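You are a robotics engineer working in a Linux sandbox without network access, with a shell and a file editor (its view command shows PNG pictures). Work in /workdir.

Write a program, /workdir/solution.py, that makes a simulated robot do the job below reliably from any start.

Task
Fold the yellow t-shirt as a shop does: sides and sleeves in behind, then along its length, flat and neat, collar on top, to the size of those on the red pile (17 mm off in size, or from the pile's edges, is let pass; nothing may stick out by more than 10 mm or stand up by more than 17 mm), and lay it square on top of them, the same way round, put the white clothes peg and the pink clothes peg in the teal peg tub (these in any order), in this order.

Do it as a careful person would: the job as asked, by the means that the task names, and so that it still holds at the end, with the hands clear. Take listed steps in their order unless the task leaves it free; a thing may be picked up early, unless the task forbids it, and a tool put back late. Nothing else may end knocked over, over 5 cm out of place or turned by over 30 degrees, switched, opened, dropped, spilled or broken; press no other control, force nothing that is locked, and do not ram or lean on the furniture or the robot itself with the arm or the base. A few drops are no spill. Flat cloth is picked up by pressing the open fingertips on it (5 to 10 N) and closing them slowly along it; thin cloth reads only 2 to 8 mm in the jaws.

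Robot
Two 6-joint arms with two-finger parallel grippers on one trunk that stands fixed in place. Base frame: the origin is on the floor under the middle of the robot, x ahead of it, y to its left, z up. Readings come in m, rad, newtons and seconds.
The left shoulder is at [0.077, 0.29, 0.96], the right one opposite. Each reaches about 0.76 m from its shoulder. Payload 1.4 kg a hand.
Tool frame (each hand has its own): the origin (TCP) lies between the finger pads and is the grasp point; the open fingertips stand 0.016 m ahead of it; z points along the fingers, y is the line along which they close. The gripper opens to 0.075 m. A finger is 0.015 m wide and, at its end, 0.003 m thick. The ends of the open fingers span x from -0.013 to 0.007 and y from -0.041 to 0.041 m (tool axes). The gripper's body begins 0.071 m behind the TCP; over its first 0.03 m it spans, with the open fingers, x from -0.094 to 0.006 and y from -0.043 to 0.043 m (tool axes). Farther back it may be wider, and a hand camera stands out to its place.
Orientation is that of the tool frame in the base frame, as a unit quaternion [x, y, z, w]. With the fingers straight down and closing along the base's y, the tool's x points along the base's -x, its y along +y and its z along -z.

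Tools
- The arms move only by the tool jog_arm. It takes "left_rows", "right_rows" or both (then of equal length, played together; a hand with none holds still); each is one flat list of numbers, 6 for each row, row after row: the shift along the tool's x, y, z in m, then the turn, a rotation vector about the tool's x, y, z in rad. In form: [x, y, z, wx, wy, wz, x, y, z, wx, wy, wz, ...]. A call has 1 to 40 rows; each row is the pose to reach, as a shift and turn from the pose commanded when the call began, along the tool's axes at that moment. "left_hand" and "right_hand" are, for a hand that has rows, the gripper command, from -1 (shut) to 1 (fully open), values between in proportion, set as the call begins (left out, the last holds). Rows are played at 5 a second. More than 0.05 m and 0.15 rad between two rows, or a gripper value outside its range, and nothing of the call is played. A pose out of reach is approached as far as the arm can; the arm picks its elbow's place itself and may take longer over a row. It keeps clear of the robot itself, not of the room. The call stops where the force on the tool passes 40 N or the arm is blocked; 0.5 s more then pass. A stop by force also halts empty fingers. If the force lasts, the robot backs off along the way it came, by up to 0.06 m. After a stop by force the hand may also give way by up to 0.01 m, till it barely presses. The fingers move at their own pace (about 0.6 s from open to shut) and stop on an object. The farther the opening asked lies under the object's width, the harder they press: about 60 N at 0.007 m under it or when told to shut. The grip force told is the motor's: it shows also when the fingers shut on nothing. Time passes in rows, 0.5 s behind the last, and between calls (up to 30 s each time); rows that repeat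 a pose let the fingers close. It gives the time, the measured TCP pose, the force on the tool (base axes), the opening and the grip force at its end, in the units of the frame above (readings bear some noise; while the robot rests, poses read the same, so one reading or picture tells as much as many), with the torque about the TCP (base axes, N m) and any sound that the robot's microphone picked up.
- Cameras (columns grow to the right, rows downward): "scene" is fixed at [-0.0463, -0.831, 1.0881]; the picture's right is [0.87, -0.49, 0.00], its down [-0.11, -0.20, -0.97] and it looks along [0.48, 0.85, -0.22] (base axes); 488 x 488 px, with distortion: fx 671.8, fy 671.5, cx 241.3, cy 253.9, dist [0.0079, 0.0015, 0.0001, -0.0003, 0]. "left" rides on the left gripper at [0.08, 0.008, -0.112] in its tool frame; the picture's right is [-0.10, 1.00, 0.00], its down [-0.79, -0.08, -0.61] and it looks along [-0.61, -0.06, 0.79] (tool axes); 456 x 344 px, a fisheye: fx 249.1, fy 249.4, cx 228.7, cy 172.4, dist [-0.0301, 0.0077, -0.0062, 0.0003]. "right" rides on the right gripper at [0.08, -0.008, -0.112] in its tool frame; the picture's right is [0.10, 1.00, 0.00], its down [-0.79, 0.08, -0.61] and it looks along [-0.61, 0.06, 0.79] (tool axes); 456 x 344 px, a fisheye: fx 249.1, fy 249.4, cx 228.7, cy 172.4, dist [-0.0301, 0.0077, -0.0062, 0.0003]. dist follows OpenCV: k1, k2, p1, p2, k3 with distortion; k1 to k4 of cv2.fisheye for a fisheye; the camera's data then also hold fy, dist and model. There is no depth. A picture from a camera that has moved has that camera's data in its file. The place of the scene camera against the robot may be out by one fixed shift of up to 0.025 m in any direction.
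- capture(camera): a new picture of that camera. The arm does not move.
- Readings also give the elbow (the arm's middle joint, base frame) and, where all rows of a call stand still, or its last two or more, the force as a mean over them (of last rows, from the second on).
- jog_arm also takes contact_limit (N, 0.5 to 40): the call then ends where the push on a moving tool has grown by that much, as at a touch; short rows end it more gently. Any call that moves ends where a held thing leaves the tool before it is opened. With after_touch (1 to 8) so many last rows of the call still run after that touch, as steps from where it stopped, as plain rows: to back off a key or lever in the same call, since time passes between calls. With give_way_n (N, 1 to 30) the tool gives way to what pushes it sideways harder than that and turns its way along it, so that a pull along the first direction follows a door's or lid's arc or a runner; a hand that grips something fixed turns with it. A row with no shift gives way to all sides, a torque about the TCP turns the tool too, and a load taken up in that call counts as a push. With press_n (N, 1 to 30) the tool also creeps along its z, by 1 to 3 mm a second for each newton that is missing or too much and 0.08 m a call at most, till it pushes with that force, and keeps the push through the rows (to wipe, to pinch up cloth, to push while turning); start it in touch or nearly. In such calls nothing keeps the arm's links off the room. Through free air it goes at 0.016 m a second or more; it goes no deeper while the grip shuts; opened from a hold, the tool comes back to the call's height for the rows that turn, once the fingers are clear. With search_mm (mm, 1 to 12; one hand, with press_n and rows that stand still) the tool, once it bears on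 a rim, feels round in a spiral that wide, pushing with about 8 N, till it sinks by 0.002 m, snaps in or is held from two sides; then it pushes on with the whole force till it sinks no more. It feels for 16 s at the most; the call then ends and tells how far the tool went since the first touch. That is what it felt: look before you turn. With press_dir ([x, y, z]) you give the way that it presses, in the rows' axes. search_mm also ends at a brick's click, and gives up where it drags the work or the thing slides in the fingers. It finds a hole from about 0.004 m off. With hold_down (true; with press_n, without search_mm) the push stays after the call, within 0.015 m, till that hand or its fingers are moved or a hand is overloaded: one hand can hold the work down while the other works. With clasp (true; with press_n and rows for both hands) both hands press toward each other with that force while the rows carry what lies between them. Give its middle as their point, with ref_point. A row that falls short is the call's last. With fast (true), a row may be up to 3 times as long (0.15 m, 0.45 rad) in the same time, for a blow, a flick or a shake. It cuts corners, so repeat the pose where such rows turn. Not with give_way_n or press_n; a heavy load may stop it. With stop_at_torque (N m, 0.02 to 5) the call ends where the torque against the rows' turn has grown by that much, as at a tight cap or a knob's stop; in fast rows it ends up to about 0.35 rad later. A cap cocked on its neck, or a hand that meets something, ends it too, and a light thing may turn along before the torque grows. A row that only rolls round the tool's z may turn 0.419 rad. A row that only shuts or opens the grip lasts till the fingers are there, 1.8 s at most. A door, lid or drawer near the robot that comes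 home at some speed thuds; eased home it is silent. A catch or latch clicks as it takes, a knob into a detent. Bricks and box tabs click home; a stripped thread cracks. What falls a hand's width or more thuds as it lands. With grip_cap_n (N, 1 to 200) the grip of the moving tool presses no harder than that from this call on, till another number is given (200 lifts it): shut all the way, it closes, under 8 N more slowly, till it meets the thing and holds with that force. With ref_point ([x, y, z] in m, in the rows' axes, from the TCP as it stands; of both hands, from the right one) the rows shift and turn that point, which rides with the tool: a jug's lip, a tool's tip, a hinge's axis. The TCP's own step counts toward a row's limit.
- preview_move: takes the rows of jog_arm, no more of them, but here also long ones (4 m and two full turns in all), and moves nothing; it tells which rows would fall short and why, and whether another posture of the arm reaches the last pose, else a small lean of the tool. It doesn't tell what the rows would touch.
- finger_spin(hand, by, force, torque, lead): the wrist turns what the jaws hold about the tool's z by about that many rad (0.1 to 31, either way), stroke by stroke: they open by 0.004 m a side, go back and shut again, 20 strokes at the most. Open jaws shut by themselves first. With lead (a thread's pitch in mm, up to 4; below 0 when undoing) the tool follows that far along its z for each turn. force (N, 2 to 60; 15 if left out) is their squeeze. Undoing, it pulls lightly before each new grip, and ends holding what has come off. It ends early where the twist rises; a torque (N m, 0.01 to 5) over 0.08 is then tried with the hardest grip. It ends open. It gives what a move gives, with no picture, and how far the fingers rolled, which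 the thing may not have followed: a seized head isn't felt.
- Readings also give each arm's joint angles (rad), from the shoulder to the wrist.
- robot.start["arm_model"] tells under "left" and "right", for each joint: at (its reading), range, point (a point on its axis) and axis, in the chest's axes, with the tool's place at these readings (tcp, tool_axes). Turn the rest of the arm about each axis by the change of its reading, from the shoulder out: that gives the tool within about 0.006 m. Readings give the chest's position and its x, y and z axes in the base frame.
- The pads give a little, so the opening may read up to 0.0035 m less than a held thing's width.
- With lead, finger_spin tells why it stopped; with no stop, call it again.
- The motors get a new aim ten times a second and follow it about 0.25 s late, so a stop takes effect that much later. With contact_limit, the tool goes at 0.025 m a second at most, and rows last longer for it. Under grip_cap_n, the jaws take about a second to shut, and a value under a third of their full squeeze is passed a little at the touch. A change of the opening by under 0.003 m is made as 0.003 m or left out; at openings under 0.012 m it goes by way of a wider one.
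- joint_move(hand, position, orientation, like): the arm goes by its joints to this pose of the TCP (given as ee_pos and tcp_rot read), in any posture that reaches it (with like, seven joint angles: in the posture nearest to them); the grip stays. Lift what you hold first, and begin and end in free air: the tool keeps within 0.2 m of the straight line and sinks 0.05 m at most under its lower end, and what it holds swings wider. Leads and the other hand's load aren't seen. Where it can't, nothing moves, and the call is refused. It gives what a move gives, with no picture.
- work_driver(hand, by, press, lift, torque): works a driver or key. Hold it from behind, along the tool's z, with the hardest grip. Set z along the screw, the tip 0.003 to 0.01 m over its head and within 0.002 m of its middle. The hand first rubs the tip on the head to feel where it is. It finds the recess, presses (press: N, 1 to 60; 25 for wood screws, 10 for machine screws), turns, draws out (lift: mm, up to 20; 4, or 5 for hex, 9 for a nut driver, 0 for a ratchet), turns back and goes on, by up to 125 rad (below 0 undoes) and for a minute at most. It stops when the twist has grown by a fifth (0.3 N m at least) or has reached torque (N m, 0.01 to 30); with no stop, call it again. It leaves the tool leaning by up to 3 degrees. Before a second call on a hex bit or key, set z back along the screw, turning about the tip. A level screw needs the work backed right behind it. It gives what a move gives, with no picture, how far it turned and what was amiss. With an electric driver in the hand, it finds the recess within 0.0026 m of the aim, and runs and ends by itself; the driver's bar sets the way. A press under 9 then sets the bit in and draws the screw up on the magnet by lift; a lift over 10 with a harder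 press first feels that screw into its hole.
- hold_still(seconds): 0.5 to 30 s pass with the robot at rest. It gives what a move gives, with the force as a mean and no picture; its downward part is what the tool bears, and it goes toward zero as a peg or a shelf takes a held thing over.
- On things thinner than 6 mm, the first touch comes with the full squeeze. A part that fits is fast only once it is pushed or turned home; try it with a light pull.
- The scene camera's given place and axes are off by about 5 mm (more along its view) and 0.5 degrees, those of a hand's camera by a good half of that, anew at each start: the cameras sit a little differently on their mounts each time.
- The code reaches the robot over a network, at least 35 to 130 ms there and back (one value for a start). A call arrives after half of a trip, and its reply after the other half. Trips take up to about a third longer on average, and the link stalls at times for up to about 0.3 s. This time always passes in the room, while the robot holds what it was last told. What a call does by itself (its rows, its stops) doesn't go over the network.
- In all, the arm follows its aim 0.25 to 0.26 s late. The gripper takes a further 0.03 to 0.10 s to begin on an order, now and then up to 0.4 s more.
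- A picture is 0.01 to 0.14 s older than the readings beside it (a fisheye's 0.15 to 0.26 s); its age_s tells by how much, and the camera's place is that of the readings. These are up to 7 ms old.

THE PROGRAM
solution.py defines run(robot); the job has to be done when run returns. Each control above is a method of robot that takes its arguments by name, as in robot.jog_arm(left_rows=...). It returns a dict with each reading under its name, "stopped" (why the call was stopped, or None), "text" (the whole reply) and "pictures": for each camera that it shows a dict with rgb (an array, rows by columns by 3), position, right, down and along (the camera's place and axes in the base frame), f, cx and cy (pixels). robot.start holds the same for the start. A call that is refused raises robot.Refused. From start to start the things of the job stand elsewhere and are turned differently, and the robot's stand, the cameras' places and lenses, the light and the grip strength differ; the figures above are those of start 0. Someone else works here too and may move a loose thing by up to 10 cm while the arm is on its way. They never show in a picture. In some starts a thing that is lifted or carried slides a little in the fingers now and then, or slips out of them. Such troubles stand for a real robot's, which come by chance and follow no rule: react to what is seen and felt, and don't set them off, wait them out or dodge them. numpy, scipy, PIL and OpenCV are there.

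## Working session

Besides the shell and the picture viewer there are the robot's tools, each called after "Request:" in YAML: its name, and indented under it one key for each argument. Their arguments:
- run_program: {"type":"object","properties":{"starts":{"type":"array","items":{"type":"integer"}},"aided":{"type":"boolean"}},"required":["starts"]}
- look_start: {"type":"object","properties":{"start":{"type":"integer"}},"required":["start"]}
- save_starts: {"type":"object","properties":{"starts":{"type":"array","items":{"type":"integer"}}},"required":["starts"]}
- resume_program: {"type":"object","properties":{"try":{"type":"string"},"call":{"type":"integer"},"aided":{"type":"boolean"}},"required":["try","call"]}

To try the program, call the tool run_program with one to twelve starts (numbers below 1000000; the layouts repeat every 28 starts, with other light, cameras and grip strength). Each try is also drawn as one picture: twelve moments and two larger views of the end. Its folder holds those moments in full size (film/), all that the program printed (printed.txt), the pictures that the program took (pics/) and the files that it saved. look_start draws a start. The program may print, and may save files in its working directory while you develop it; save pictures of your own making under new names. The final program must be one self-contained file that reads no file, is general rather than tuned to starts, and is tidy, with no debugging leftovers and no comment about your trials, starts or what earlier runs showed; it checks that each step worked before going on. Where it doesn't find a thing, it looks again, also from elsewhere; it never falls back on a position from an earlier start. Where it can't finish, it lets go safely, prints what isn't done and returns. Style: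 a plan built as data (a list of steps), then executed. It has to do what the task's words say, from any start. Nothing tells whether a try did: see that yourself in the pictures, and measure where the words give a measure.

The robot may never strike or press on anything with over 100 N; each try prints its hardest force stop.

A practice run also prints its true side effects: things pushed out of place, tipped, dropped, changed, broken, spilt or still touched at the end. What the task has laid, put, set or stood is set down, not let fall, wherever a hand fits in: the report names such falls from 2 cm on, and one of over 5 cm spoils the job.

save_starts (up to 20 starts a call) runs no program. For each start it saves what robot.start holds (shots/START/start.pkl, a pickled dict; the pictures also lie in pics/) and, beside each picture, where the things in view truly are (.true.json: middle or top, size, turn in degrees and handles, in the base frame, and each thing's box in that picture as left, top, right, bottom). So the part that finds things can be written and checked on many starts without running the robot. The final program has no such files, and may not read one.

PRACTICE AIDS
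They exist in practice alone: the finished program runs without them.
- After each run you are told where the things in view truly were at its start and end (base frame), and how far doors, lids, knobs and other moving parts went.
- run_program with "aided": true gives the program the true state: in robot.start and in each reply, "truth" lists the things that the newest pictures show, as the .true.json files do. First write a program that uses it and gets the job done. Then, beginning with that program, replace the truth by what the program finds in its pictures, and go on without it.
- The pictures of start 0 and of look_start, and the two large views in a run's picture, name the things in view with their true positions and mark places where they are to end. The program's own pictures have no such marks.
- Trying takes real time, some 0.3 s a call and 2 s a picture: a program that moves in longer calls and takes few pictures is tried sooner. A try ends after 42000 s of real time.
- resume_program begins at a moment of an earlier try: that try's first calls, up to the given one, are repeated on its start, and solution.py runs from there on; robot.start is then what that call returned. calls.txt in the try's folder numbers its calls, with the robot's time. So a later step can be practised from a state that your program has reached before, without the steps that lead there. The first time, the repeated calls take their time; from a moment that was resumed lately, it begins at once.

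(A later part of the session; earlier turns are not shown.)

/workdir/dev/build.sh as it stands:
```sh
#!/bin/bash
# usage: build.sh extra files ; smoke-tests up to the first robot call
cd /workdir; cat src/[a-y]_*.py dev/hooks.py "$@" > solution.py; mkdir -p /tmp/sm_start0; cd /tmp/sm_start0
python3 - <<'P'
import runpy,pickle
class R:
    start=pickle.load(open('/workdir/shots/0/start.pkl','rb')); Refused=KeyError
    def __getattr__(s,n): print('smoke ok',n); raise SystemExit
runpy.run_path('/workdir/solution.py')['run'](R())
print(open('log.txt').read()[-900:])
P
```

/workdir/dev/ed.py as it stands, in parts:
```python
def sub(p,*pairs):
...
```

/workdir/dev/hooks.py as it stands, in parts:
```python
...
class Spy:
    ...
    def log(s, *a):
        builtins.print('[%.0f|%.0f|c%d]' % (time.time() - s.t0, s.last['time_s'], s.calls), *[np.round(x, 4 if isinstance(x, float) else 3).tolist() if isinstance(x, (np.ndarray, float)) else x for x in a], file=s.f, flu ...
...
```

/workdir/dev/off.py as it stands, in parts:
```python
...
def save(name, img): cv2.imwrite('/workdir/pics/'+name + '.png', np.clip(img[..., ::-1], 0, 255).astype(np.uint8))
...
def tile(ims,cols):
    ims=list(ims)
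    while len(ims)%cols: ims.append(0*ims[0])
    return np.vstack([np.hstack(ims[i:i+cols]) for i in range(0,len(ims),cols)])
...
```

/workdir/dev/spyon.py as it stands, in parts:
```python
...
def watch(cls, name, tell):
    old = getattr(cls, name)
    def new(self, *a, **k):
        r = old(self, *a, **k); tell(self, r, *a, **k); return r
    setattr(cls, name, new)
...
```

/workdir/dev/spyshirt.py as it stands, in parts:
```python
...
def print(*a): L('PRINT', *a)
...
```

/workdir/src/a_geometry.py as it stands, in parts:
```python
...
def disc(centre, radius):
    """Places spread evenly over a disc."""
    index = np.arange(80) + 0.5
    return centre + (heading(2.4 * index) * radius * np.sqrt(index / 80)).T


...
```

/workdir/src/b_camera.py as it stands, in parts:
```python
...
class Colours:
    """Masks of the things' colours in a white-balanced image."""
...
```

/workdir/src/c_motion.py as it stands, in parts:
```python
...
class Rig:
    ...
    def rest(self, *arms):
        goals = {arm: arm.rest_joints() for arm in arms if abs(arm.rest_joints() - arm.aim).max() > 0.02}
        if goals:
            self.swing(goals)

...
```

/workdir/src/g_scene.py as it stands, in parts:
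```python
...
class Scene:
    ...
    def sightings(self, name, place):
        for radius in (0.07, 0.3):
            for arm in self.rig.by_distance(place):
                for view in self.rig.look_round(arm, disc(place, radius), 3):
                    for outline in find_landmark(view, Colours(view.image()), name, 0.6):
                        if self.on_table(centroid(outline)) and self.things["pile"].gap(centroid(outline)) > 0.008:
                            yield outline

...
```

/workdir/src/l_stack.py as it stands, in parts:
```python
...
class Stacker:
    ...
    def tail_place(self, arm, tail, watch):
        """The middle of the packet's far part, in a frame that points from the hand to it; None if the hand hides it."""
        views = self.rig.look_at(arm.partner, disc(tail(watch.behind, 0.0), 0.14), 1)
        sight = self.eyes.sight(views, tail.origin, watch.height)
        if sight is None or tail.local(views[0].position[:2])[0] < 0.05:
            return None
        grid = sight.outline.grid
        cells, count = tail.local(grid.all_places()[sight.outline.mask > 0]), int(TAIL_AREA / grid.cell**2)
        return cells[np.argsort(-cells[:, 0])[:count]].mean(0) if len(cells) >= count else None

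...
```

```bash
cd /workdir; sed -n 118,140p runs/069_start397/log.txt | cut -c14-130; echo; sed -n 400,412p runs/069_start397/log.txt | cut -c14-130; echo; sed -n 192,202p runs/069_start397/log.txt | cut -c14-130; cat dev/lenplan.py | head -30
```

```text
4]   course lr 55 738 13.2 arm5@27=6 r:gap1@11=3 r:pz@28=2
4]   course lr 56 979 11.8 r:level@11=12 l:level@11=8 r:elbow@11=6
4]   course lr 57 936 11.8 r:level@11=12 l:level@11=8 r:elbow@11=6
4]   course rl 44 364688 238.8 r:py@43=239 r:px@43=75 r:pz@43=48
4]   course rl 44 288361 220.7 r:py@43=221 r:px@43=71 r:pz@43=45
4]   course rl 45 230999 202.5 r:py@44=203 r:px@44=66 r:pz@44=43
4]   course rl 46 181328 184.5 r:py@45=184 r:px@45=61 r:pz@45=40
4]   course rl 47 138991 166.6 r:py@46=167 r:px@46=57 r:pz@46=37
4]   course rl 48 103611 148.8 r:py@47=149 r:px@47=52 r:pz@47=33
4]   course rl 49 74495 131.1 r:py@48=131 r:px@48=47 r:pz@48=30
4]   course rl 50 51316 113.5 r:py@49=114 r:px@49=42 r:pz@49=27
4]   course rl 51 33315 96.3 r:py@50=96 r:px@50=36 r:pz@50=23
4]   course rl 51 19920 78.8 r:py@50=79 r:px@50=30 r:pz@50=21
4]   course rl 53 13753 66.5 r:py@52=66 r:px@52=28 r:pz@52=18
4]   course rl 54 8537 53.4 r:py@53=53 r:px@53=24 r:pz@53=15
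4]   course rl 56 5373 42.0 r:py@55=42 r:px@55=20 r:pz@55=12
4]   course rl 57 3893 31.9 r:py@56=32 r:px@56=16 arm5@55=10
4]   course rl 44 358218 238.8 r:py@43=239 r:px@43=75 r:pz@43=48
4]   course rl 45 292977 220.6 r:py@44=221 r:px@44=71 r:pz@44=46
4]   course rl 46 235059 202.6 r:py@45=203 r:px@45=66 r:pz@45=43
4]   course rl 46 179566 184.5 r:py@45=185 r:px@45=61 r:pz@45=40
4]   course rl 47 137837 166.5 r:py@46=167 r:px@46=57 r:pz@46=37
4]   course rl 48 102831 148.8 r:py@47=149 r:px@47=52 r:pz@47=33

32]   course lr 54 745 10.3 r:level@11=8 r:gap5@53=5 r:elbow@11=5
32]   course lr 55 525 8.2 r:level@11=8 r:elbow@11=5 r:py@11=3
32]   course lr 57 507 8.2 r:level@11=8 r:elbow@11=5 r:py@11=3
32]   course rl 43 358967 237.1 r:py@42=237 r:px@42=77 r:pz@42=48
32]   course rl 44 293353 219.1 r:py@43=219 r:px@43=73 r:pz@43=45
32]   course rl 45 235531 201.2 r:py@44=201 r:px@44=69 r:pz@44=42
32]   course rl 46 185429 183.4 r:py@45=183 r:px@45=64 r:pz@45=40
32]   course rl 47 142652 165.6 r:py@46=166 r:px@46=60 r:pz@46=37
32]   course rl 47 103992 148.1 r:py@46=148 r:px@46=55 r:pz@46=33
32]   course rl 48 75399 130.7 r:py@47=131 r:px@47=50 r:pz@47=30
32]   course rl 49 52518 113.3 r:py@48=113 r:px@48=45 r:pz@48=27
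32]   course rl 50 34654 96.1 r:py@49=96 r:px@49=40 r:pz@49=24
32]   course rl 51 21453 79.6 r:py@50=80 r:px@50=34 r:pz@50=20

6]   course lr 53 390 3.5 r:level@11=3 r:elbow@11=3 r:gap5@52=2
1]   pinch True [2.2, 3.3] [[3.0, -3.0, 7.0], [-5.0, -4.0, 7.0]]
2]   follow True [2.2, 3.1] [[-0.0, 1.0, 0.0], [2.0, -0.0, 3.0]]
2]   open from [2.2, 3.1]
9] look 14 its_length 0.04 [0.374, 0.327] h45
0]   truth [[-139, -200], [-324, -58], [-406, -151], [-276, -325], [-346, -93], [-271, -190]]
0]   packet [0.185, 0.239] [0.373, 0.335] 6.3819
0]   bulge 4
0] STEP lay it on the pile
6]   packet [0.188, 0.226] [0.705, 0.305] 5.6348
6]   bulge 1
# lenplan.py RUNS: re-plans the length fold for the saved strips
exec(open('/workdir/dev/mock.py').read().split("if __name__")[0])
np.set_printoptions(linewidth=200,suppress=True)
for r in sum((sorted(glob.glob('/workdir/runs/%s_*'%a)) for a in sys.argv[1:]),[]):
    n=int(r.split('start')[-1])
    try: LK=looks(os.path.basename(r)); k=[k for k in LK if k['note']=='second_sleeve'][-1]
    except Exception: continue
    sc=scene_of(n); s=sight_at(k); K=k['K']; st=Strip(s.outline,Frame(K[:2,:2].mean(0),angle_of(K[4,:2]-K[:2,:2].mean(0))-ALONG),(-1,1)); rig=sc.rig
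    hands=Hands(rig,sc); fo=Folder(rig,sc,hands,None,hands); fo.frame=st.frame; fo.strip=lambda *a: st; fo.measure=lambda e,h: setattr(fo,'e',e); LOG.clear()
    def move(o,g):
        fo.c=hands.plan(o,g)
        if not fo.c: raise Trouble
        return fo.c
    fo.move=move
    try: fo.fold_length()
    except Trouble: print(n,'none',LOG[:3]); continue
    c=fo.c; out=[]
    for a,w in zip(c.arms,c.ways):
        _,y,z,_=bodies(a.base,np.array([q+a.joint_error(q) for q in c.tracks[a]])); ast=(y[:,0]*np.sin(w.closing)-y[:,1]*np.cos(w.closing))[13:]
        out.append('%s ast %.2f end %.2f lean %.2f elb %.2f roll %s'%(a.side[0],abs(ast).max(),abs(ast[-1]),np.arccos(-z[-1,2]),c.tracks[a][-1,2],c.tracks[a][[13,-10,-1],5].round(1)))
    print(n,fr(st.frame),'tow %.2f'%(st.frame.local(c.ways[1].places[-1,:2])[1]+.078),len(LOG),round(c.cost),' | '.join(out),'gap %.2f'%sc.things['pile'].gap(fo.e(RECT)).min())
```

```bash
cd /workdir; sed -n 1,26p runs/069_start369/log.txt | cut -c1-260; grep -n "pink" runs/069_start369/log.txt | cut -c1-200 | tail -5; tail -3 runs/069_start369/log.txt | cut -c1-600
```

```text
[2|0|c0] STEP find the things
[85|102|c92]   packet [0.187, 0.219] [0.704, 0.307] 5.6286
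[85|102|c92]   bulge 10
[86|104|c94]   at white peg [0.43, 0.184] 0.82
[88|106|c96]   at pink peg [0.51, 0.144] 0.71
[92|108|c98]   at tub [0.604, 0.087] -1.12
[92|108|c98] STEP move the pegs out of the way
[94|110|c100]   at white peg [0.431, 0.184] 0.82
[95|112|c101]   course l 21 33 1.3 
[95|112|c101]   course l 28 23 1.3 
[100|118|c106]   pinch True [18.1] [[-2.0, -1.0, 1.0]]
[102|121|c107]   follow True [18.1] [[-2.0, 0.0, 48.0]]
[105|122|c109]   follow True [18.2] [[3.0, -3.0, 11.0]]
[105|122|c109]   open from [18.2]
[109|128|c113]   at white peg [0.528, 0.041] -0.58
[109|128|c113]   course l 21 32 1.3 
[110|130|c115]   at pink peg [0.51, 0.142] 0.69
[111|131|c116]   course l 22 80 2.5 
[111|131|c116]   course l 29 56 1.2 
[115|138|c121]   pinch True [18.6] [[-1.0, -2.0, 1.0]]
[118|140|c122]   follow True [18.7] [[-1.0, 2.0, 63.0]]
[120|142|c124]   follow True [18.7] [[2.0, -0.0, 7.0]]
[120|142|c124]   open from [18.7]
[149|180|c154] PRINT move the pegs out of the way: the pink peg is not to be seen
[149|180|c154] STEP spread the shirt
[153|184|c158] look 1 the_shirt 0.034 [0.371, 0.43] h73
5:[88|106|c96]   at pink peg [0.51, 0.144] 0.71
17:[110|130|c115]   at pink peg [0.51, 0.142] 0.69
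24:[149|180|c154] PRINT move the pegs out of the way: the pink peg is not to be seen
[8434|1801|c996]   follow True [2.1, 2.9] [[4.0, -0.0, 3.0], [1.0, -2.0, 2.0]]
[8434|1801|c996]   open from [2.1, 2.9]
[8452|1814|c1007] PRINT wall
```

```bash
cd /workdir; ls runs/069_start369/pics | sed -n 1,200p | grep png | tr '\n' ' ' | cut -c1-1500; sed -n 1,28p src/d_survey.py; sed -n 48,75p src/b_camera.py; sed -n 125,132p runs/069_start369/calls.txt | cut -c1-100
```

```text
000_left.png 000_right.png 000_scene.png 004_left.png 007_left.png 009_left.png 011_left.png 015_right.png 017_right.png 020_right.png 022_right.png 026_left.png 028_left.png 030_left.png 033_left.png 035_left.png 037_left.png 040_left.png 042_left.png 045_left.png 047_left.png 049_left.png 052_left.png 054_left.png 056_left.png 059_left.png 061_left.png 065_right.png 067_right.png 069_right.png 072_right.png 074_right.png 076_right.png 079_right.png 081_right.png 083_right.png 086_right.png 088_right.png 090_right.png 093_right.png 095_right.png 097_right.png 1000_left.png 1002_left.png 1004_left.png 100_right.png 1016_left.png 1018_left.png 1020_left.png 1022_left.png 1034_left.png 1036_left.png 1038_left.png 104_left.png 1051_left.png 1053_left.png 1055_left.png 1057_left.png 1069_left.png 106_left.png 1071_left.png 1073_left.png 1075_left.png 109_left.png 111_left.png 113_left.png 116_left.png 118_left.png 128_left.png 134_left.png 136_left.png 145_left.png 152_right.png 154_right.png 157_right.png 160_left.png 162_left.png 165_left.png 168_right.png 170_right.png 173_right.png 176_left.png 178_left.png 181_left.png 183_left.png 185_left.png 199_left.png 201_left.png 203_left.png 217_left.png 219_left.png 221_left.png 236_left.png 238_left.png 240_left.png 254_left.png 256_left.png 258_left.png 274_left.png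 276_left.png 
# ---------------------------------------------------------------- survey and calibration

# name: height of its middle, least and greatest area seen from above, share of table around it, weight
LANDMARKS = {"white peg": (0.0115, 4e-4, 3e-3, 0.7, 1.0), "pink peg": (0.0075, 4e-4, 3e-3, 0.7, 1.0),
             "tub": (0.023, 5e-3, 2.5e-2, 0.4, 0.5), "pile": (0.021, 3e-2, 8e-2, 0.4, 0.3)}


def find_landmark(view, colours, name, strictness=1.0):
    """Outlines, on the table, of what this view shows whole that could be the thing; the largest first."""
    height, least, most, surround, _ = LANDMARKS[name]
    mask = cv2.morphologyEx(colours.things[name].astype(np.uint8), cv2.MORPH_CLOSE, np.ones((5, 5)))
    for contour in sorted(cv2.findContours(mask, cv2.RETR_EXTERNAL, cv2.CHAIN_APPROX_NONE)[0], key=len, reverse=True):
        pixels = contour[:, 0]
        if len(pixels) < 25 or not view.clear()[pixels[:, 1], pixels[:, 0]].all():
            continue
        outline = cv2.convexHull(view.ground(pixels, height).astype(np.float32))[:, 0]
        if not least < cv2.contourArea(outline) < most or norm(outline.mean(0) - [0.5, 0.0]) > 0.7:
            continue
        body = cv2.fillConvexPoly(np.zeros_like(mask), cv2.convexHull(contour), 1)
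        ring = cv2.dilate(body, np.ones((13, 13))) > cv2.dilate(body, np.ones((7, 7)))
        if colours.table[ring].mean() > surround * strictness:
            yield outline


def centroid(outline):
    m = cv2.moments(np.float32(outline) * 1000)
    return np.array([m["m10"], m["m01"]]) / m["m00"] / 1000



class Colours:
    """Masks of the things' colours in a white-balanced image."""

    def __init__(self, image):
        self.smooth = cv2.GaussianBlur(image, (0, 0), 0.7) + 4
        red = np.log(self.smooth[..., 0] / self.smooth[..., 1])
        blue = np.log(self.smooth[..., 2] / self.smooth[..., 1])
        light = self.smooth.mean(2)
        self.table = (blue - red > 0.3) & (blue > 0.12) & (red < -0.08) & (red > -0.42) & (light > 30)
        level = np.median(light[self.table]) if self.table.any() else 110
        self.shirt = (blue < -0.4) & (red > 0.02) & (red < 0.12 - 0.26 * blue)
        self.print = (blue < -0.3) & (red > 0.17 - 0.26 * blue)
        self.things = {"white peg": (light > 1.3 * level) & (abs(red) < 0.13) & (abs(blue) < 0.15),
                       "pink peg": (red > 0.12) & (blue > 0.08),
                       "tub": red < -0.55,
                       "pile": (red > 0.27) & (blue > -0.04)}
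        self.in_tub = {"white peg": (light > level) & (abs(red) < 0.16) & (abs(blue + 0.04) < 0.15), "pink peg": red > 0.2}


class View:
    """A hand camera's picture, placed by the arm's present calibration."""

    def __init__(self, arm, rgb):
        self.arm, self.rgb, self.lens = arm, rgb, arm.lens
        self.q, self.way, self.shut = arm.read.copy(), arm.way.copy(), arm.width < 0.03
        self.nudge = np.zeros(6)
125 143.8 s jog_arm
126 145.0 s jog_arm
127 146.9 s jog_arm
128 149.4 s jog_arm
129 149.4 s capture
130 150.8 s jog_arm
131 150.9 s capture
132 152.3 s jog_arm
```

```bash
cd /workdir; python3 - <<'E'
import cv2,numpy as np
ims=[]
for n in '145_left 152_right 154_right 157_right 160_left 162_left 165_left 176_left'.split():
    im=cv2.imread('runs/069_start369/pics/%s.png'%n); cv2.putText(im,n,(5,20),0,.7,(0,0,255),2); ims.append(im)
cv2.imwrite('pics/tmp.png',np.vstack([np.hstack(ims[:4]),np.hstack(ims[4:])]))
E
```

```text
(no output)
```

View /workdir/pics/tmp.png

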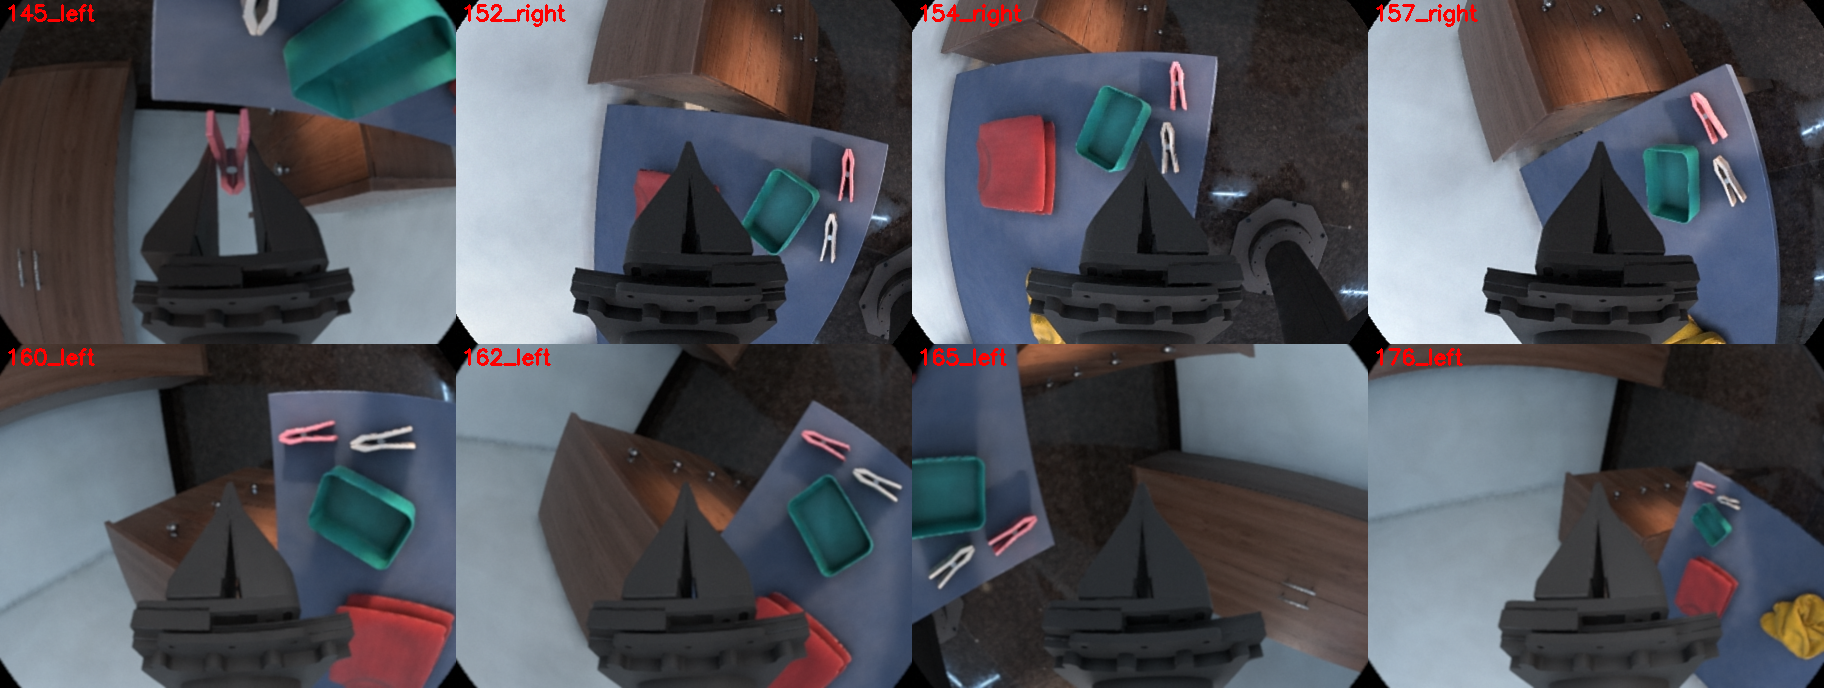

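```bash
cd /workdir; sed -n 75,100p src/b_camera.py; sed -n 1,47p src/b_camera.py | grep -n -i -A14 "def white\|def balance\|def gains"; sed -n 29,52p src/d_survey.py; sed -n 1,22p dev/off.py | tail -16
```

```text
        self.nudge = np.zeros(6)
        self.place()

    def place(self):
        position, axes = self.arm.camera_at(self.q, self.way)
        self.position, self.axes = position + self.nudge[:3], rot_of(self.nudge[3:]) @ axes

    def clear(self):
        return clear_pixels(self.arm.side, self.shut)

    def image(self):
        """The picture, white-balanced on the grey body of the gripper."""
        grey = self.rgb[305:, 180:280].reshape(-1, 3).mean(0) + 4
        return (self.rgb * np.clip(grey[1] / grey, 0.87, 1.15)).astype(np.float32)

    def pixels(self, points):
        return self.lens.pixels((points - self.position) @ self.axes)

    def ground(self, pixels, height=0.0):
        rays = self.lens.rays(pixels) @ self.axes.T
        reach = (TABLE + height - self.position[2]) / np.minimum(rays[..., 2], -1e-3)
        return self.position[:2] + rays[..., :2] * reach[..., None]


class Grid:
    """A square raster on the table, seen from above: x runs up its rows and y to the left."""

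def find_table_edge(view, colours):
    """Pixels on the rim of the table."""
    labels, _ = ndimage.label(ndimage.binary_opening(colours.table, iterations=2))
    table = ((np.bincount(labels.ravel()) > 1500)[labels] & (labels > 0)).astype(np.uint8)
    if not table.any():
        return np.zeros((0, 2))
    pixels = np.vstack([c[:, 0] for c in cv2.findContours(table, cv2.RETR_EXTERNAL, cv2.CHAIN_APPROX_NONE)[0]])
    places = view.ground(pixels)
    far = norm(places - view.position[:2])
    hull = cv2.convexHull(places[far < max(1.5, far.min() + 0.1)].astype(np.float32))
    things = colours.shirt | colours.things["tub"] | colours.things["pile"]
    usable = view.clear() & (cv2.dilate(things.astype(np.uint8), np.ones((11, 11))) == 0)
    kept = np.flatnonzero((far < 0.9) & usable[pixels[:, 1], pixels[:, 0]])[::6]
    pixels = pixels[[i for i in kept if cv2.pointPolygonTest(hull, places[i].tolist(), True) < 0.012]]
    if not len(pixels):
        return np.zeros((0, 2))
    slope = np.stack(np.gradient(cv2.GaussianBlur(table.astype(np.float32), (0, 0), 3))[::-1], -1)
    normals, steps = unit(slope[pixels[:, 1], pixels[:, 0]]), np.arange(-4, 4.1, 0.5)
    across = (pixels[:, None] + normals[:, None] * steps[:, None]).astype(np.float32)
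    profile = cv2.remap(colours.smooth, across, None, cv2.INTER_LINEAR, borderMode=cv2.BORDER_REPLICATE)
    change = (np.diff(profile, axis=1)**2).sum(2)**2 + 1e-9
    return pixels + normals * (change @ (steps[1:] - 0.25) / change.sum(1))[:, None]

def views_of(look):
    out=[]
    for t in look['views']:
        v=View(ARMS[t[0]],t[1] if t[1].ndim==3 else cv2.imdecode(t[1],1)[...,::-1]); v.position,v.axes,v.shut=t[2:5]; out.append(v)
    return out
def looks(run): return pickle.load(open(glob.glob('/workdir/runs/'+run.rstrip('/')+'/looks.pkl')[0],'rb'))
def survey_of(n):
    D=pickle.load(open('/workdir/dev/sv/%d.pkl'%n,'rb'))
    for s,e in zip(('left','right'),D['errors']): ARMS[s]=Arm(s,D['start']); ARMS[s].error=e
    return D
def tile(ims,cols):
    ims=list(ims)
    while len(ims)%cols: ims.append(0*ims[0])
    return np.vstack([np.hstack(ims[i:i+cols]) for i in range(0,len(ims),cols)])
class _Robot: start=_S
_RIG=[]
```

```bash
cd /workdir; cat > /tmp/t.py <<'E'
exec(open('/workdir/dev/off.py').read())
def img(f):
    rgb=cv2.imread(f)[...,::-1]; grey=rgb[305:,180:280].reshape(-1,3).mean(0)+4
    return (rgb*np.clip(grey[1]/grey,.87,1.15)).astype(np.float32)
ims=[]
for n in '152_right 154_right 157_right 160_left 162_left 165_left'.split():
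    im=img('/workdir/runs/069_start369/pics/%s.png'%n); c=Colours(im)
    red=np.log(c.smooth[...,0]/c.smooth[...,1]); blue=np.log(c.smooth[...,2]/c.smooth[...,1])
    m=cv2.morphologyEx(c.things['pink peg'].astype(np.uint8),cv2.MORPH_CLOSE,np.ones((5,5)))
    for k in sorted(cv2.findContours(m,0,1)[0],key=len,reverse=True)[:2]:
        body=cv2.fillConvexPoly(np.zeros_like(m),cv2.convexHull(k),1); ring=cv2.dilate(body,np.ones((13,13)))>cv2.dilate(body,np.ones((7,7)))
        print(n,len(k),k[:,0].mean(0).round(),'table %.2f'%c.table[ring].mean(),np.percentile(red[ring],[10,50,90]).round(2),np.percentile(blue[ring],[10,50,90]).round(2))
    o=im.copy(); o[c.table]*=[.3,1.6,.5]; ims.append(o)
save('tmp',tile(ims,3))
E
python3 /tmp/t.py
```

```text
152_right 203 [391. 176.] table 0.27 [-0.13 -0.03  0.06] [0.09 0.12 0.21]
152_right 160 [187. 185.] table 0.53 [-0.19 -0.15 -0.02] [-0.01  0.22  0.25]
154_right 316 [106. 165.] table 0.76 [-0.19 -0.15 -0.05] [0.16 0.23 0.25]
154_right 140 [265.  84.] table 0.25 [-0.13 -0.04  0.05] [0.12 0.14 0.25]
157_right 156 [337. 124.] table 0.28 [-0.15 -0.05  0.26] [0.03 0.15 0.25]
157_right 102 [346. 110.] table 0.00 [-0.02  0.04  0.71] [0.03 0.12 0.15]
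160_left 423 [410. 279.] table 0.39 [-0.17 -0.07  0.8 ] [0.02 0.18 0.25]
160_left 150 [310.  89.] table 0.26 [-0.16 -0.05  0.02] [0.15 0.16 0.26]
162_left 278 [358. 286.] table 0.23 [-0.16 -0.06  0.94] [-0.01  0.16  0.25]
162_left 118 [371. 100.] table 0.32 [-0.18 -0.05 -0.01] [0.14 0.15 0.26]
165_left 121 [100. 189.] table 0.28 [-0.14 -0.    0.07] [0.1  0.12 0.24]
165_left 44 [ 2. 29.] table 0.73 [-0.14 -0.13  0.  ] [0.05 0.21 0.23]
```

View /workdir/pics/tmp.png

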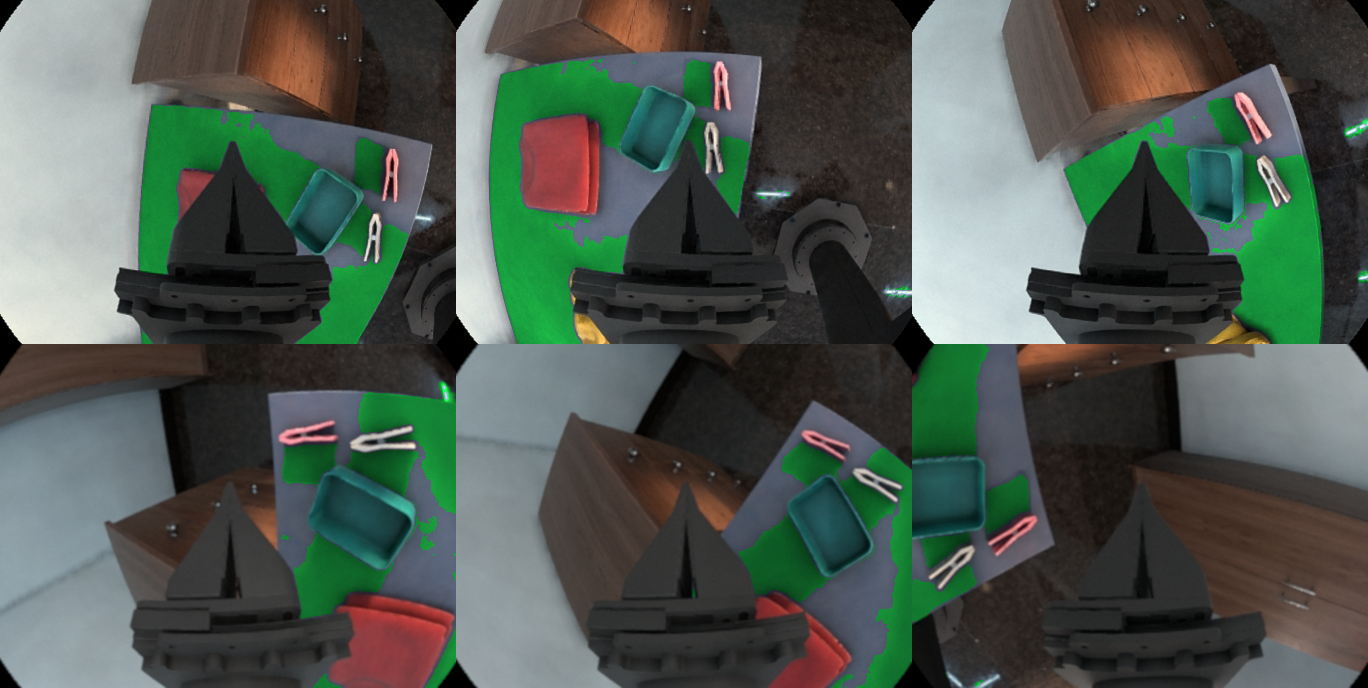

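```bash
cd /workdir; cat > dev/lamp.py <<'E'
exec(open('/workdir/dev/off.py').read())
def img(f):
    rgb=cv2.imread(f)[...,::-1]; grey=rgb[305:,180:280].reshape(-1,3).mean(0)+4
    return (rgb*np.clip(grey[1]/grey,.87,1.15)).astype(np.float32)
if __name__=='__main__':
  best={}
  for d in sorted(glob.glob('/workdir/runs/0[3-6]*_start*')):
    n=int(d.split('start')[-1]); fs=sorted(glob.glob(d+'/pics/*t.png'),key=lambda f:int(os.path.basename(f).split('_')[0]))
    fs=[f for f in fs if 95<int(os.path.basename(f).split('_')[0])<160]
    for f in fs[::2]:
        im=img(f); c=Colours(im[::2,::2]); red=np.log(c.smooth[...,0]/c.smooth[...,1]); blue=np.log(c.smooth[...,2]/c.smooth[...,1])
        tub=ndimage.binary_opening(c.things['tub'],iterations=2)
        if tub.sum()<300: continue
        near=cv2.dilate(tub.astype(np.uint8),np.ones((61,61)))>0
        b=ndimage.binary_opening((blue>.06)&(blue-red>.0)&(red>-.42)&(c.smooth.mean(2)>50),iterations=2)&near
        if b.sum()<800: continue
        s=np.percentile((blue-red)[b],15)
        if n not in best or s<best[n][0]: best[n]=(s,f)
  pickle.dump(best,open('/tmp/lamp.pkl','wb'))
  print(len(best),np.sort([v[0] for v in best.values()]).round(2))
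E
time python3 dev/lamp.py
```

```text
132 [0.17 0.18 0.18 0.2  0.2  0.21 0.21 0.22 0.22 0.22 0.24 0.24 0.24 0.25
 0.26 0.27 0.28 0.28 0.29 0.29 0.3  0.3  0.31 0.31 0.31 0.31 0.31 0.31
 0.31 0.32 0.32 0.32 0.32 0.32 0.32 0.32 0.32 0.32 0.32 0.33 0.33 0.33
 0.33 0.33 0.33 0.33 0.33 0.34 0.34 0.34 0.34 0.34 0.34 0.34 0.34 0.34
 0.34 0.34 0.35 0.35 0.35 0.35 0.35 0.35 0.35 0.35 0.35 0.35 0.35 0.35
 0.35 0.35 0.35 0.35 0.35 0.35 0.35 0.35 0.36 0.36 0.36 0.36 0.36 0.36
 0.36 0.36 0.36 0.36 0.36 0.36 0.36 0.36 0.36 0.36 0.36 0.36 0.36 0.36
 0.36 0.36 0.36 0.37 0.37 0.37 0.37 0.37 0.37 0.37 0.37 0.37 0.37 0.37
 0.37 0.37 0.37 0.37 0.38 0.38 0.38 0.38 0.38 0.38 0.38 0.38 0.38 0.39
 0.39 0.39 0.4  0.4  0.4  0.4 ]
real	0m12.325s
user	0m10.033s
sys	0m0.297s
```

```bash
cd /workdir; cat > /tmp/t.py <<'E'
__name__='x'
exec(open('/workdir/dev/lamp.py').read())
best=pickle.load(open('/tmp/lamp.pkl','rb')); ims=[]
for n,(s,f) in sorted(best.items(),key=lambda kv:kv[1][0])[:12]:
    im=img(f); c=Colours(im); ys,xs=np.nonzero(ndimage.binary_opening(c.things['tub'],iterations=3)); cx,cy=np.median(xs),np.median(ys)
    o=im.copy()*.5; o[c.table]=[0,90,0]; o[c.things['white peg']]=255; o[c.things['pile']]=[200,0,0]; o[c.things['pink peg']]=[255,0,255]
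    M=np.float32([[1,0,130-cx],[0,1,120-cy]]); a,b=[cv2.warpAffine(x,M,(260,240)) for x in (im,o)]; a=a.clip(0,255).astype(np.uint8); cv2.putText(a,str(n),(3,16),0,.6,(255,255,0),2); ims+=[a,b]
    print(n,f[13:],end='; ')
save('tmp',tile(ims,6))
E
python3 /tmp/t.py
```

```text
369 /069_start369/pics/154_right.png; 153 /047_start153/pics/145_right.png; 130 /046_start130/pics/143_left.png; 189 /050_start189/pics/100_right.png; 216 /054_start216/pics/096_right.png; 270 /055_start270/pics/143_left.png; 161 /048_start161/pics/100_right.png; 166 /048_start166/pics/100_right.png; 190 /050_start190/pics/150_right.png; 246 /055_start246/pics/150_right.png; 151 /047_start151/pics/119_right.png; 218 /054_start218/pics/100_right.png; 
```

View /workdir/pics/tmp.png

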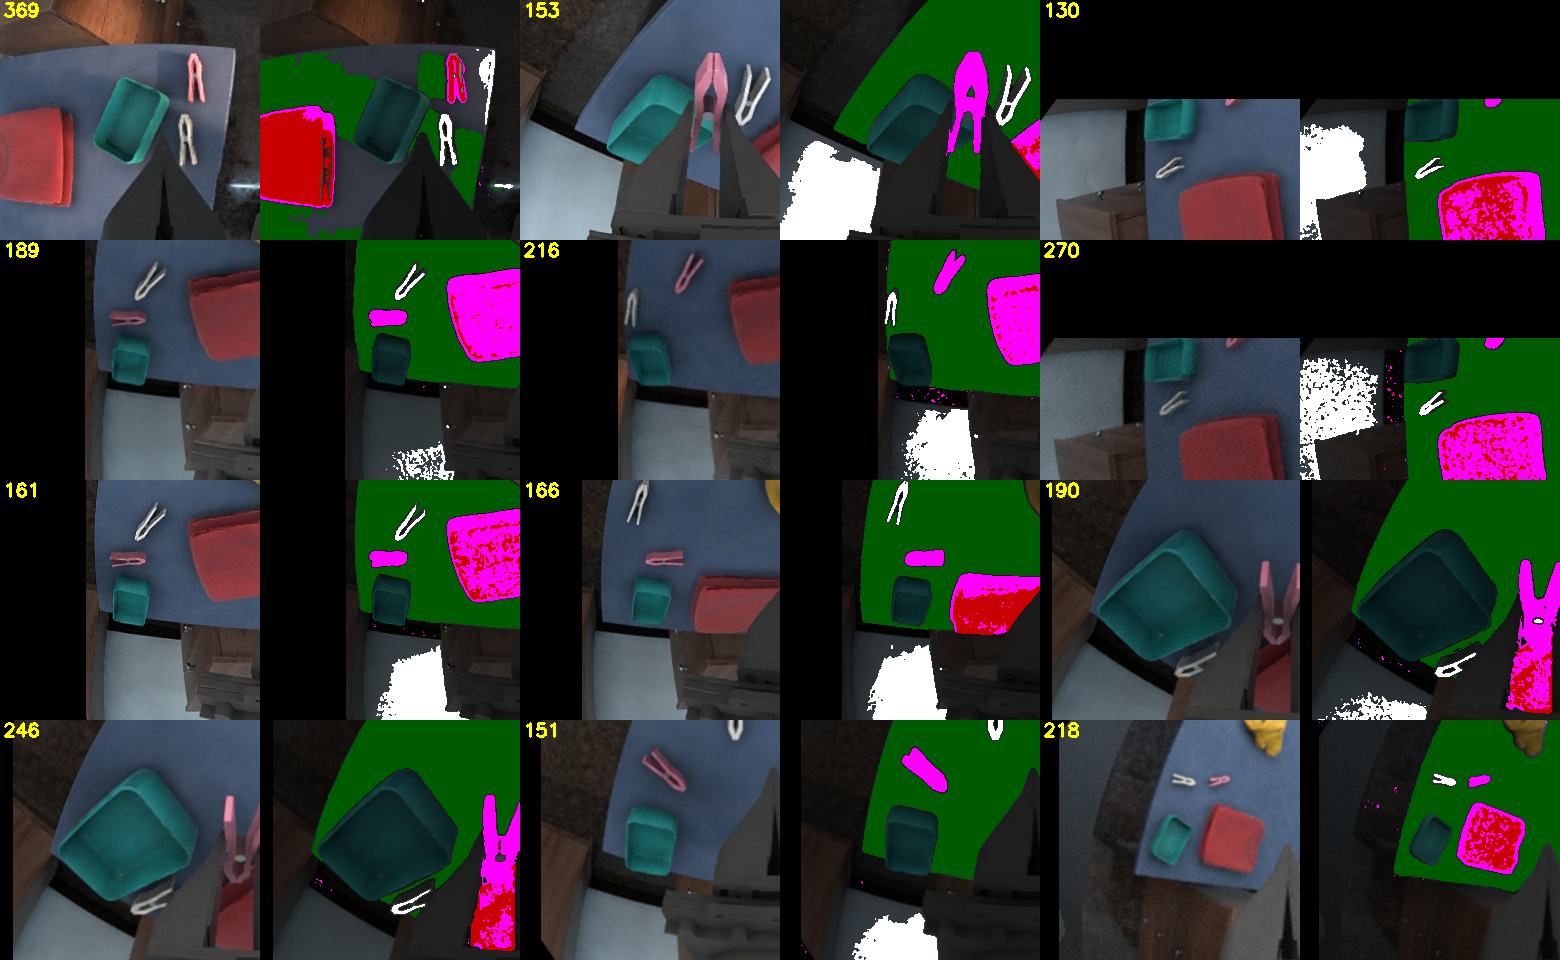

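```bash
cd /workdir; python3 - <<'E'
exec(open('dev/ed.py').read())
sub('src/g','''        for radius in (0.07, 0.3):
''','''        """Outlines of the thing: from near this place, then from all around, then with less heed to the table's colour."""
        for radius, strictness in ((0.07, 0.6), (0.3, 0.6), (0.07, 0.2)):
''','name, 0.6):','name, strictness):')
sub('src/l','''disc(tail(watch.behind, 0.0), 0.14), 1)
''','''disc(tail(watch.behind, 0.0), 0.14), 1)
        self.rig.rest(arm.partner)
''')
E
grep -n "def rest_joints" -A4 src/a_geometry.py; cat src/i_sight.py | sed -n 95,133p; bash dev/build.sh dev/spyon.py dev/spyshirt.py; (timeout 400 python3 dev/dry.py 143 8 | tail -2) & (timeout 400 python3 dev/dry.py 229 8 | tail -2); wait
```

```text
226:    def rest_joints(self):
227-        return np.array([0.65 * self.sign, -0.3, 1.5, 1.4, 0.0, 0.0])
228-
229-
        depths = [cv2.pointPolygonTest(np.float32(corners), point, True) for point in self.outline.points]
        return self.edge_grip(np.argmin(depths), 0.7, 0.03)


class Eyes:
    """Looks for the shirt where it is expected, and farther afield till all of it is seen; views serve till a grasp."""

    def __init__(self, rig, scene):
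        self.rig, self.scene = rig, scene

    def sight(self, views, centre, height):
        grid = Grid(centre, 0.45, 0.0015)
        image, seen = top_view(views, grid, height)
        colours, on_table = Colours(image), self.scene.on_table(grid.all_places())
        mask = ndimage.binary_opening((colours.shirt | colours.print) & seen & on_table, iterations=2)
        return Sight(Outline(mask, grid), colours, seen) if mask.sum() * grid.cell**2 > 0.004 else None

    def look(self, height=0.005):
        centre, views = self.scene.shirt.mean(0), self.scene.shirt_views
        places = np.vstack([centre + (self.scene.shirt[k::1 + k] - centre) * share
                            for k, share in enumerate((1.0, 0.75, 0.5, 0.25))])
        for turn in range(5):
            size = norm(places - places.mean(0)).max()
            if turn or not views:
                views += self.rig.look_at(self.rig.by_distance(places.mean(0))[0], places, 1 + min(int(size / 0.11), 3))
            sight = self.sight(views, centre, height)
            if sight is None:
                places = self.scene.spots(0.07, [0.0]).origin
                continue
            outline, grid = sight.outline, sight.outline.grid
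            whole = np.r_[outline.points, grid.all_places()[::10, ::10][outline.mask[::10, ::10] > 0]]
            cut = whole[~grid.sample(ndimage.binary_erosion(sight.seen, iterations=5), whole)]
            if not len(cut):
                self.scene.shirt = outline.widened(0.03)[::10]
                return sight
            places, centre = disc(cut[len(cut) // 2], 0.1), outline.centre
        raise Trouble("the yellow shirt is not to be seen")


smoke ok joint_move
[25|0|c2] PRINT Done.
```

```bash
cd /workdir; for n in 143 229; do timeout 280 python3 dev/dry.py $n 8 > /tmp/dry$n.txt 2>&1; echo rc $?; tail -3 /tmp/dry$n.txt | cut -c1-200; done
```

```text
rc 0
[22|0|c2] STEP put the pink peg in the tub
[22|0|c2] PRINT Done.

rc 124
```

```bash
cd /workdir; timeout -s INT 100 python3 -u dev/dry.py 229 8 > /tmp/dry229.txt 2>&1; grep -v "^$" /tmp/dry229.txt | cut -c1-170 | grep -v "course" | tail -40
```

```text
[100|0|c0] PRINT wall
```

```bash
cd /workdir; cat dev/dry.py | cut -c1-260; ls /tmp/dry* -d
```

```text
# whole solution.py (with hooks) against a fake robot with ideal cloth: python3 dev/dry.py layout [tail]
import os,sys,pickle
N=int(sys.argv[1]); os.makedirs('/tmp/dry_start%d'%N,exist_ok=True); os.chdir('/tmp/dry_start%d'%N)
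exec(open('/workdir/solution.py').read())
class R:
  def capture(camera): return dict(pictures={camera:dict(rgb=np.zeros((4,4,3)))})
  start=pickle.load(open('/workdir/shots/0/start.pkl','rb')); Refused=KeyError
def keep_scene(sc): pass
def play(s,tracks,jaws=None,push=0.,settle=0):
    for a,t in tracks.items(): a.aim=a.read=a.command=np.array(t[-1]); a.in_step=True; a.width=.0065; s.commands(a,t,np.broadcast_to(push,len(t)))
    return True
Rig.grip=lambda s,j,*a: [setattr(x,'width',0) for x in j]
Rig.play=play; Rig.allows=lambda s,t: True
HALF=[(0,0),(.159,0),(.159,.258),*CUFF,(.21,.343),(.173,.373),SHOULDER_END]+HALF_COLLAR; FULL=np.array(HALF+mirrored(HALF)); W={}
def explore(sc):
    load_scene(sc,N); W.update(P=cv2.convexHull(np.float32(disc(sc.shirt.mean(0),.1)))[:,0],up=None,sc=sc); [sc.things.pop(p,0) for p in PEGS]
    for a in sc.rig.arms: a.aim=a.rest_joints()
    SPY.truth={'yellow t-shirt':dict(own_corners=[[0,0,0]]*2+[[.4,.2,0]]*2,neck=[0,0,0],corners=[[0,0,0]]*4,centre=[0,0,0],top_z=.75),'folded red t-shirt':dict(centre=[0,0,0],yaw=0)}
Scene.explore=explore
def clear_away(s,*n): pass
Pegs.strays=lambda s,x: []; Inspector.thickness=lambda s: .035
Pegs.clear_away=Pegs.put_in_tub=clear_away; Scene.find_pile=lambda s: None
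def snap(rig,arm):
    v=View(arm,None); g=Grid((.5,.2),.6,.001); im=np.zeros((g.size,g.size,3),np.uint8); im[:]=(70,90,125); cv2.fillPoly(im,[g.pixels(W['P']).round().astype(np.int32)],(180,140,30))
    if W['up'] is not None: cv2.circle(im,tuple(g.pixels(W['up']).astype(int)),25,(170,50,30),-1)
    v.rgb=g.sample(im,v.ground(np.stack(np.meshgrid(np.arange(456),np.arange(344)),-1),W.get('h',.005))); v.rgb[300:,170:290]=60; return v
Rig.snap=snap
watch(Lay,'ways',lambda s,r,g,f,*a: W.update(lay=s,f=f))
def laid(hands,r,course,*a):
    f,lay,w=W['f'],W['lay'],course.ways; n=NOTE[0]; RECT=np.array([(-.094,-.115),(.094,-.115),(.094,.115),(-.094,.115)]); mid=np.mean([x.places[-1,:2] for x in w],0)
    if n in('any','end'): W.update(P=f(lay.rim.widened(.01)))
    elif n=='ends':
        g=Frame((0,0),f.turn+np.pi-.9); g=Frame(f(0,.5)-g(.159,0),g.turn); W.update(P=g(FULL[1:-4]))
    elif n=='side': W.update(P=f(FULL.clip(-1,[.15,1])),up=f(0,.283))
    elif n=='first_side': W.update(P=f(FULL.clip(-1,[.097,1])),up=None)
    elif n=='second_side': pass
    elif n=='second_sleeve': W.update(P=f(FULL.clip([-.09,-1],[.097,1])))
    else:
        g=Frame(mid+.075*f.up,f.turn+np.pi) if n=='its_length' else W['sc'].pile if n=='the_pile' else Frame(Frame(mid,w[0].closing[-1]-np.pi)(-.082,.015),w[0].closing[-1]-np.pi)
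        W.update(P=g(RECT),up=g(0,-.04),h=.015+.042*(n=='the_pile'))
watch(Hands,'set_down',laid)
PK=np.array([(-.094,-.113),(.094,-.113),(.094,.089),*np.subtract(HALF_COLLAR+mirrored(HALF_COLLAR),(0,.324)),(-.094,.089)])
def hauled(h,r,short=None,*a):
    if short is None: return
    t=h.turn_at(short); f=Frame(Frame(r[h.arm].places[-1,:2],t)(-HOLD),t); W.update(P=f(PK),up=f(0,-.04),h=.055)
watch(Haul,'ways',hauled)
run(R); builtins.print(''.join(l[:170] for l in open('log.txt').readlines()[-int((sys.argv+[4])[2]):]))
/tmp/dry143.txt
/tmp/dry229.txt
/tmp/dry_start143
/tmp/dry_start214
/tmp/dry_start226
/tmp/dry_start229
/tmp/dry_start239
/tmp/dry_start3
```

```bash
cd /workdir; grep -v "course\|lay \[" /tmp/dry_start229/log.txt | cut -c1-170 | grep -n "STEP\|PRINT\|haul\|flaw\|seen" | head -40
```

```text
1:[1|0|c0] STEP find the things
2:[1|0|c0] STEP move the pegs out of the way
3:[1|0|c0] STEP spread the shirt
25:[14|0|c0] STEP fold in the first side
31:[17|0|c0] STEP fold in the second side
36:[17|0|c0] STEP fold in the second sleeve
44:[18|0|c0] STEP fold it along its length
46:[43|0|c0] PRINT fold it along its length: the shirt is out of reach
47:[43|0|c0] STEP spread the shirt
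54:[47|0|c0] STEP fold in the first side
60:[50|0|c0] STEP fold in the second side
65:[51|0|c0] STEP fold in the second sleeve
73:[52|0|c0] STEP fold it along its length
75:[77|0|c0] PRINT fold it along its length: the shirt is out of reach
76:[77|0|c0] STEP spread the shirt
83:[81|0|c0] STEP fold in the first side
89:[84|0|c0] STEP fold in the second side
94:[85|0|c0] STEP fold in the second sleeve
102:[86|0|c0] STEP fold it along its length
104:[100|0|c0] PRINT wall
```

```bash
cd /workdir; grep -n -A3 "STEP fold in the first side" /tmp/dry_start229/log.txt | head -5 | cut -c1-150; grep -A22 "STEP fold it along" /tmp/dry_start229/log.txt | head -24 | cut -c1-130
```

```text
47:[14|0|c0] STEP fold in the first side
48-[16|0|c0]   lay [0.375, 0.675] 3.04
49-[16|0|c0]   course lr 45 175 1.2 
50-[16|0|c0]   pinch True [6.5, 6.5] [[0.0, 0.0, -0.0], [-0.0, -0.0, 0.0]]
--
[18|0|c0] STEP fold it along its length
[19|0|c0]   strip [[-95, -94, -94, -93, -94, -94], [94, 94, 94, 94, 93, 93]] 0.4339 collar [-0.003, 0.421] hem [-0.093, 0.002] tip
[19|0|c0]   course lr 54 481 7.1 r:level@11=5 r:elbow@11=3 r:gap5@53=3
[19|0|c0]   course lr 55 393 5.0 r:level@11=5 r:elbow@11=3 r:py@11=2
[20|0|c0]   course lr 56 380 5.0 r:level@11=5 r:elbow@11=3 r:py@11=2
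[21|0|c0]   course lr 54 601 7.9 r:level@11=8 r:elbow@11=5 r:py@11=3
[21|0|c0]   course lr 55 527 7.8 r:level@11=8 r:elbow@11=5 r:py@11=3
[22|0|c0]   course lr 56 512 7.8 r:level@11=8 r:elbow@11=5 r:py@11=3
[23|0|c0]   course rl 42 289072 216.8 r:py@41=217 r:px@41=79 r:pz@41=45
[24|0|c0]   course rl 43 231391 198.7 r:py@42=199 r:px@42=74 r:pz@42=42
[24|0|c0]   course rl 43 175823 180.8 r:py@42=181 r:px@42=68 r:pz@42=39
[25|0|c0]   course rl 44 134570 162.9 r:py@43=163 r:px@43=63 r:pz@43=36
[26|0|c0]   course rl 45 100017 145.2 r:py@44=145 r:px@44=58 r:pz@44=33
[26|0|c0]   course rl 46 71695 127.7 r:py@45=128 r:px@45=52 r:pz@45=30
[27|0|c0]   course rl 47 49118 110.3 r:py@46=110 r:px@46=46 r:pz@46=26
[28|0|c0]   course rl 48 31709 93.1 r:py@47=93 r:px@47=40 r:pz@47=23
[29|0|c0]   course rl 49 18912 76.3 r:py@48=76 r:px@48=34 r:pz@48=20
[29|0|c0]   course rl 50 13893 66.6 r:py@49=67 r:px@49=30 r:pz@49=18
[30|0|c0]   course rl 52 9052 55.4 r:py@51=55 r:px@51=26 r:pz@51=14
[31|0|c0]   course rl 54 7896 48.9 r:py@53=49 r:px@53=24 r:pz@53=14
[32|0|c0]   course rl 55 5239 40.5 r:py@54=40 r:px@54=21 r:pz@54=11
[33|0|c0]   course rl 56 2841 27.2 r:py@55=27 r:px@55=15 r:pz@55=9
[33|0|c0]   course rl 42 283722 216.8 r:py@41=217 r:px@41=79 r:pz@41=45
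--
```

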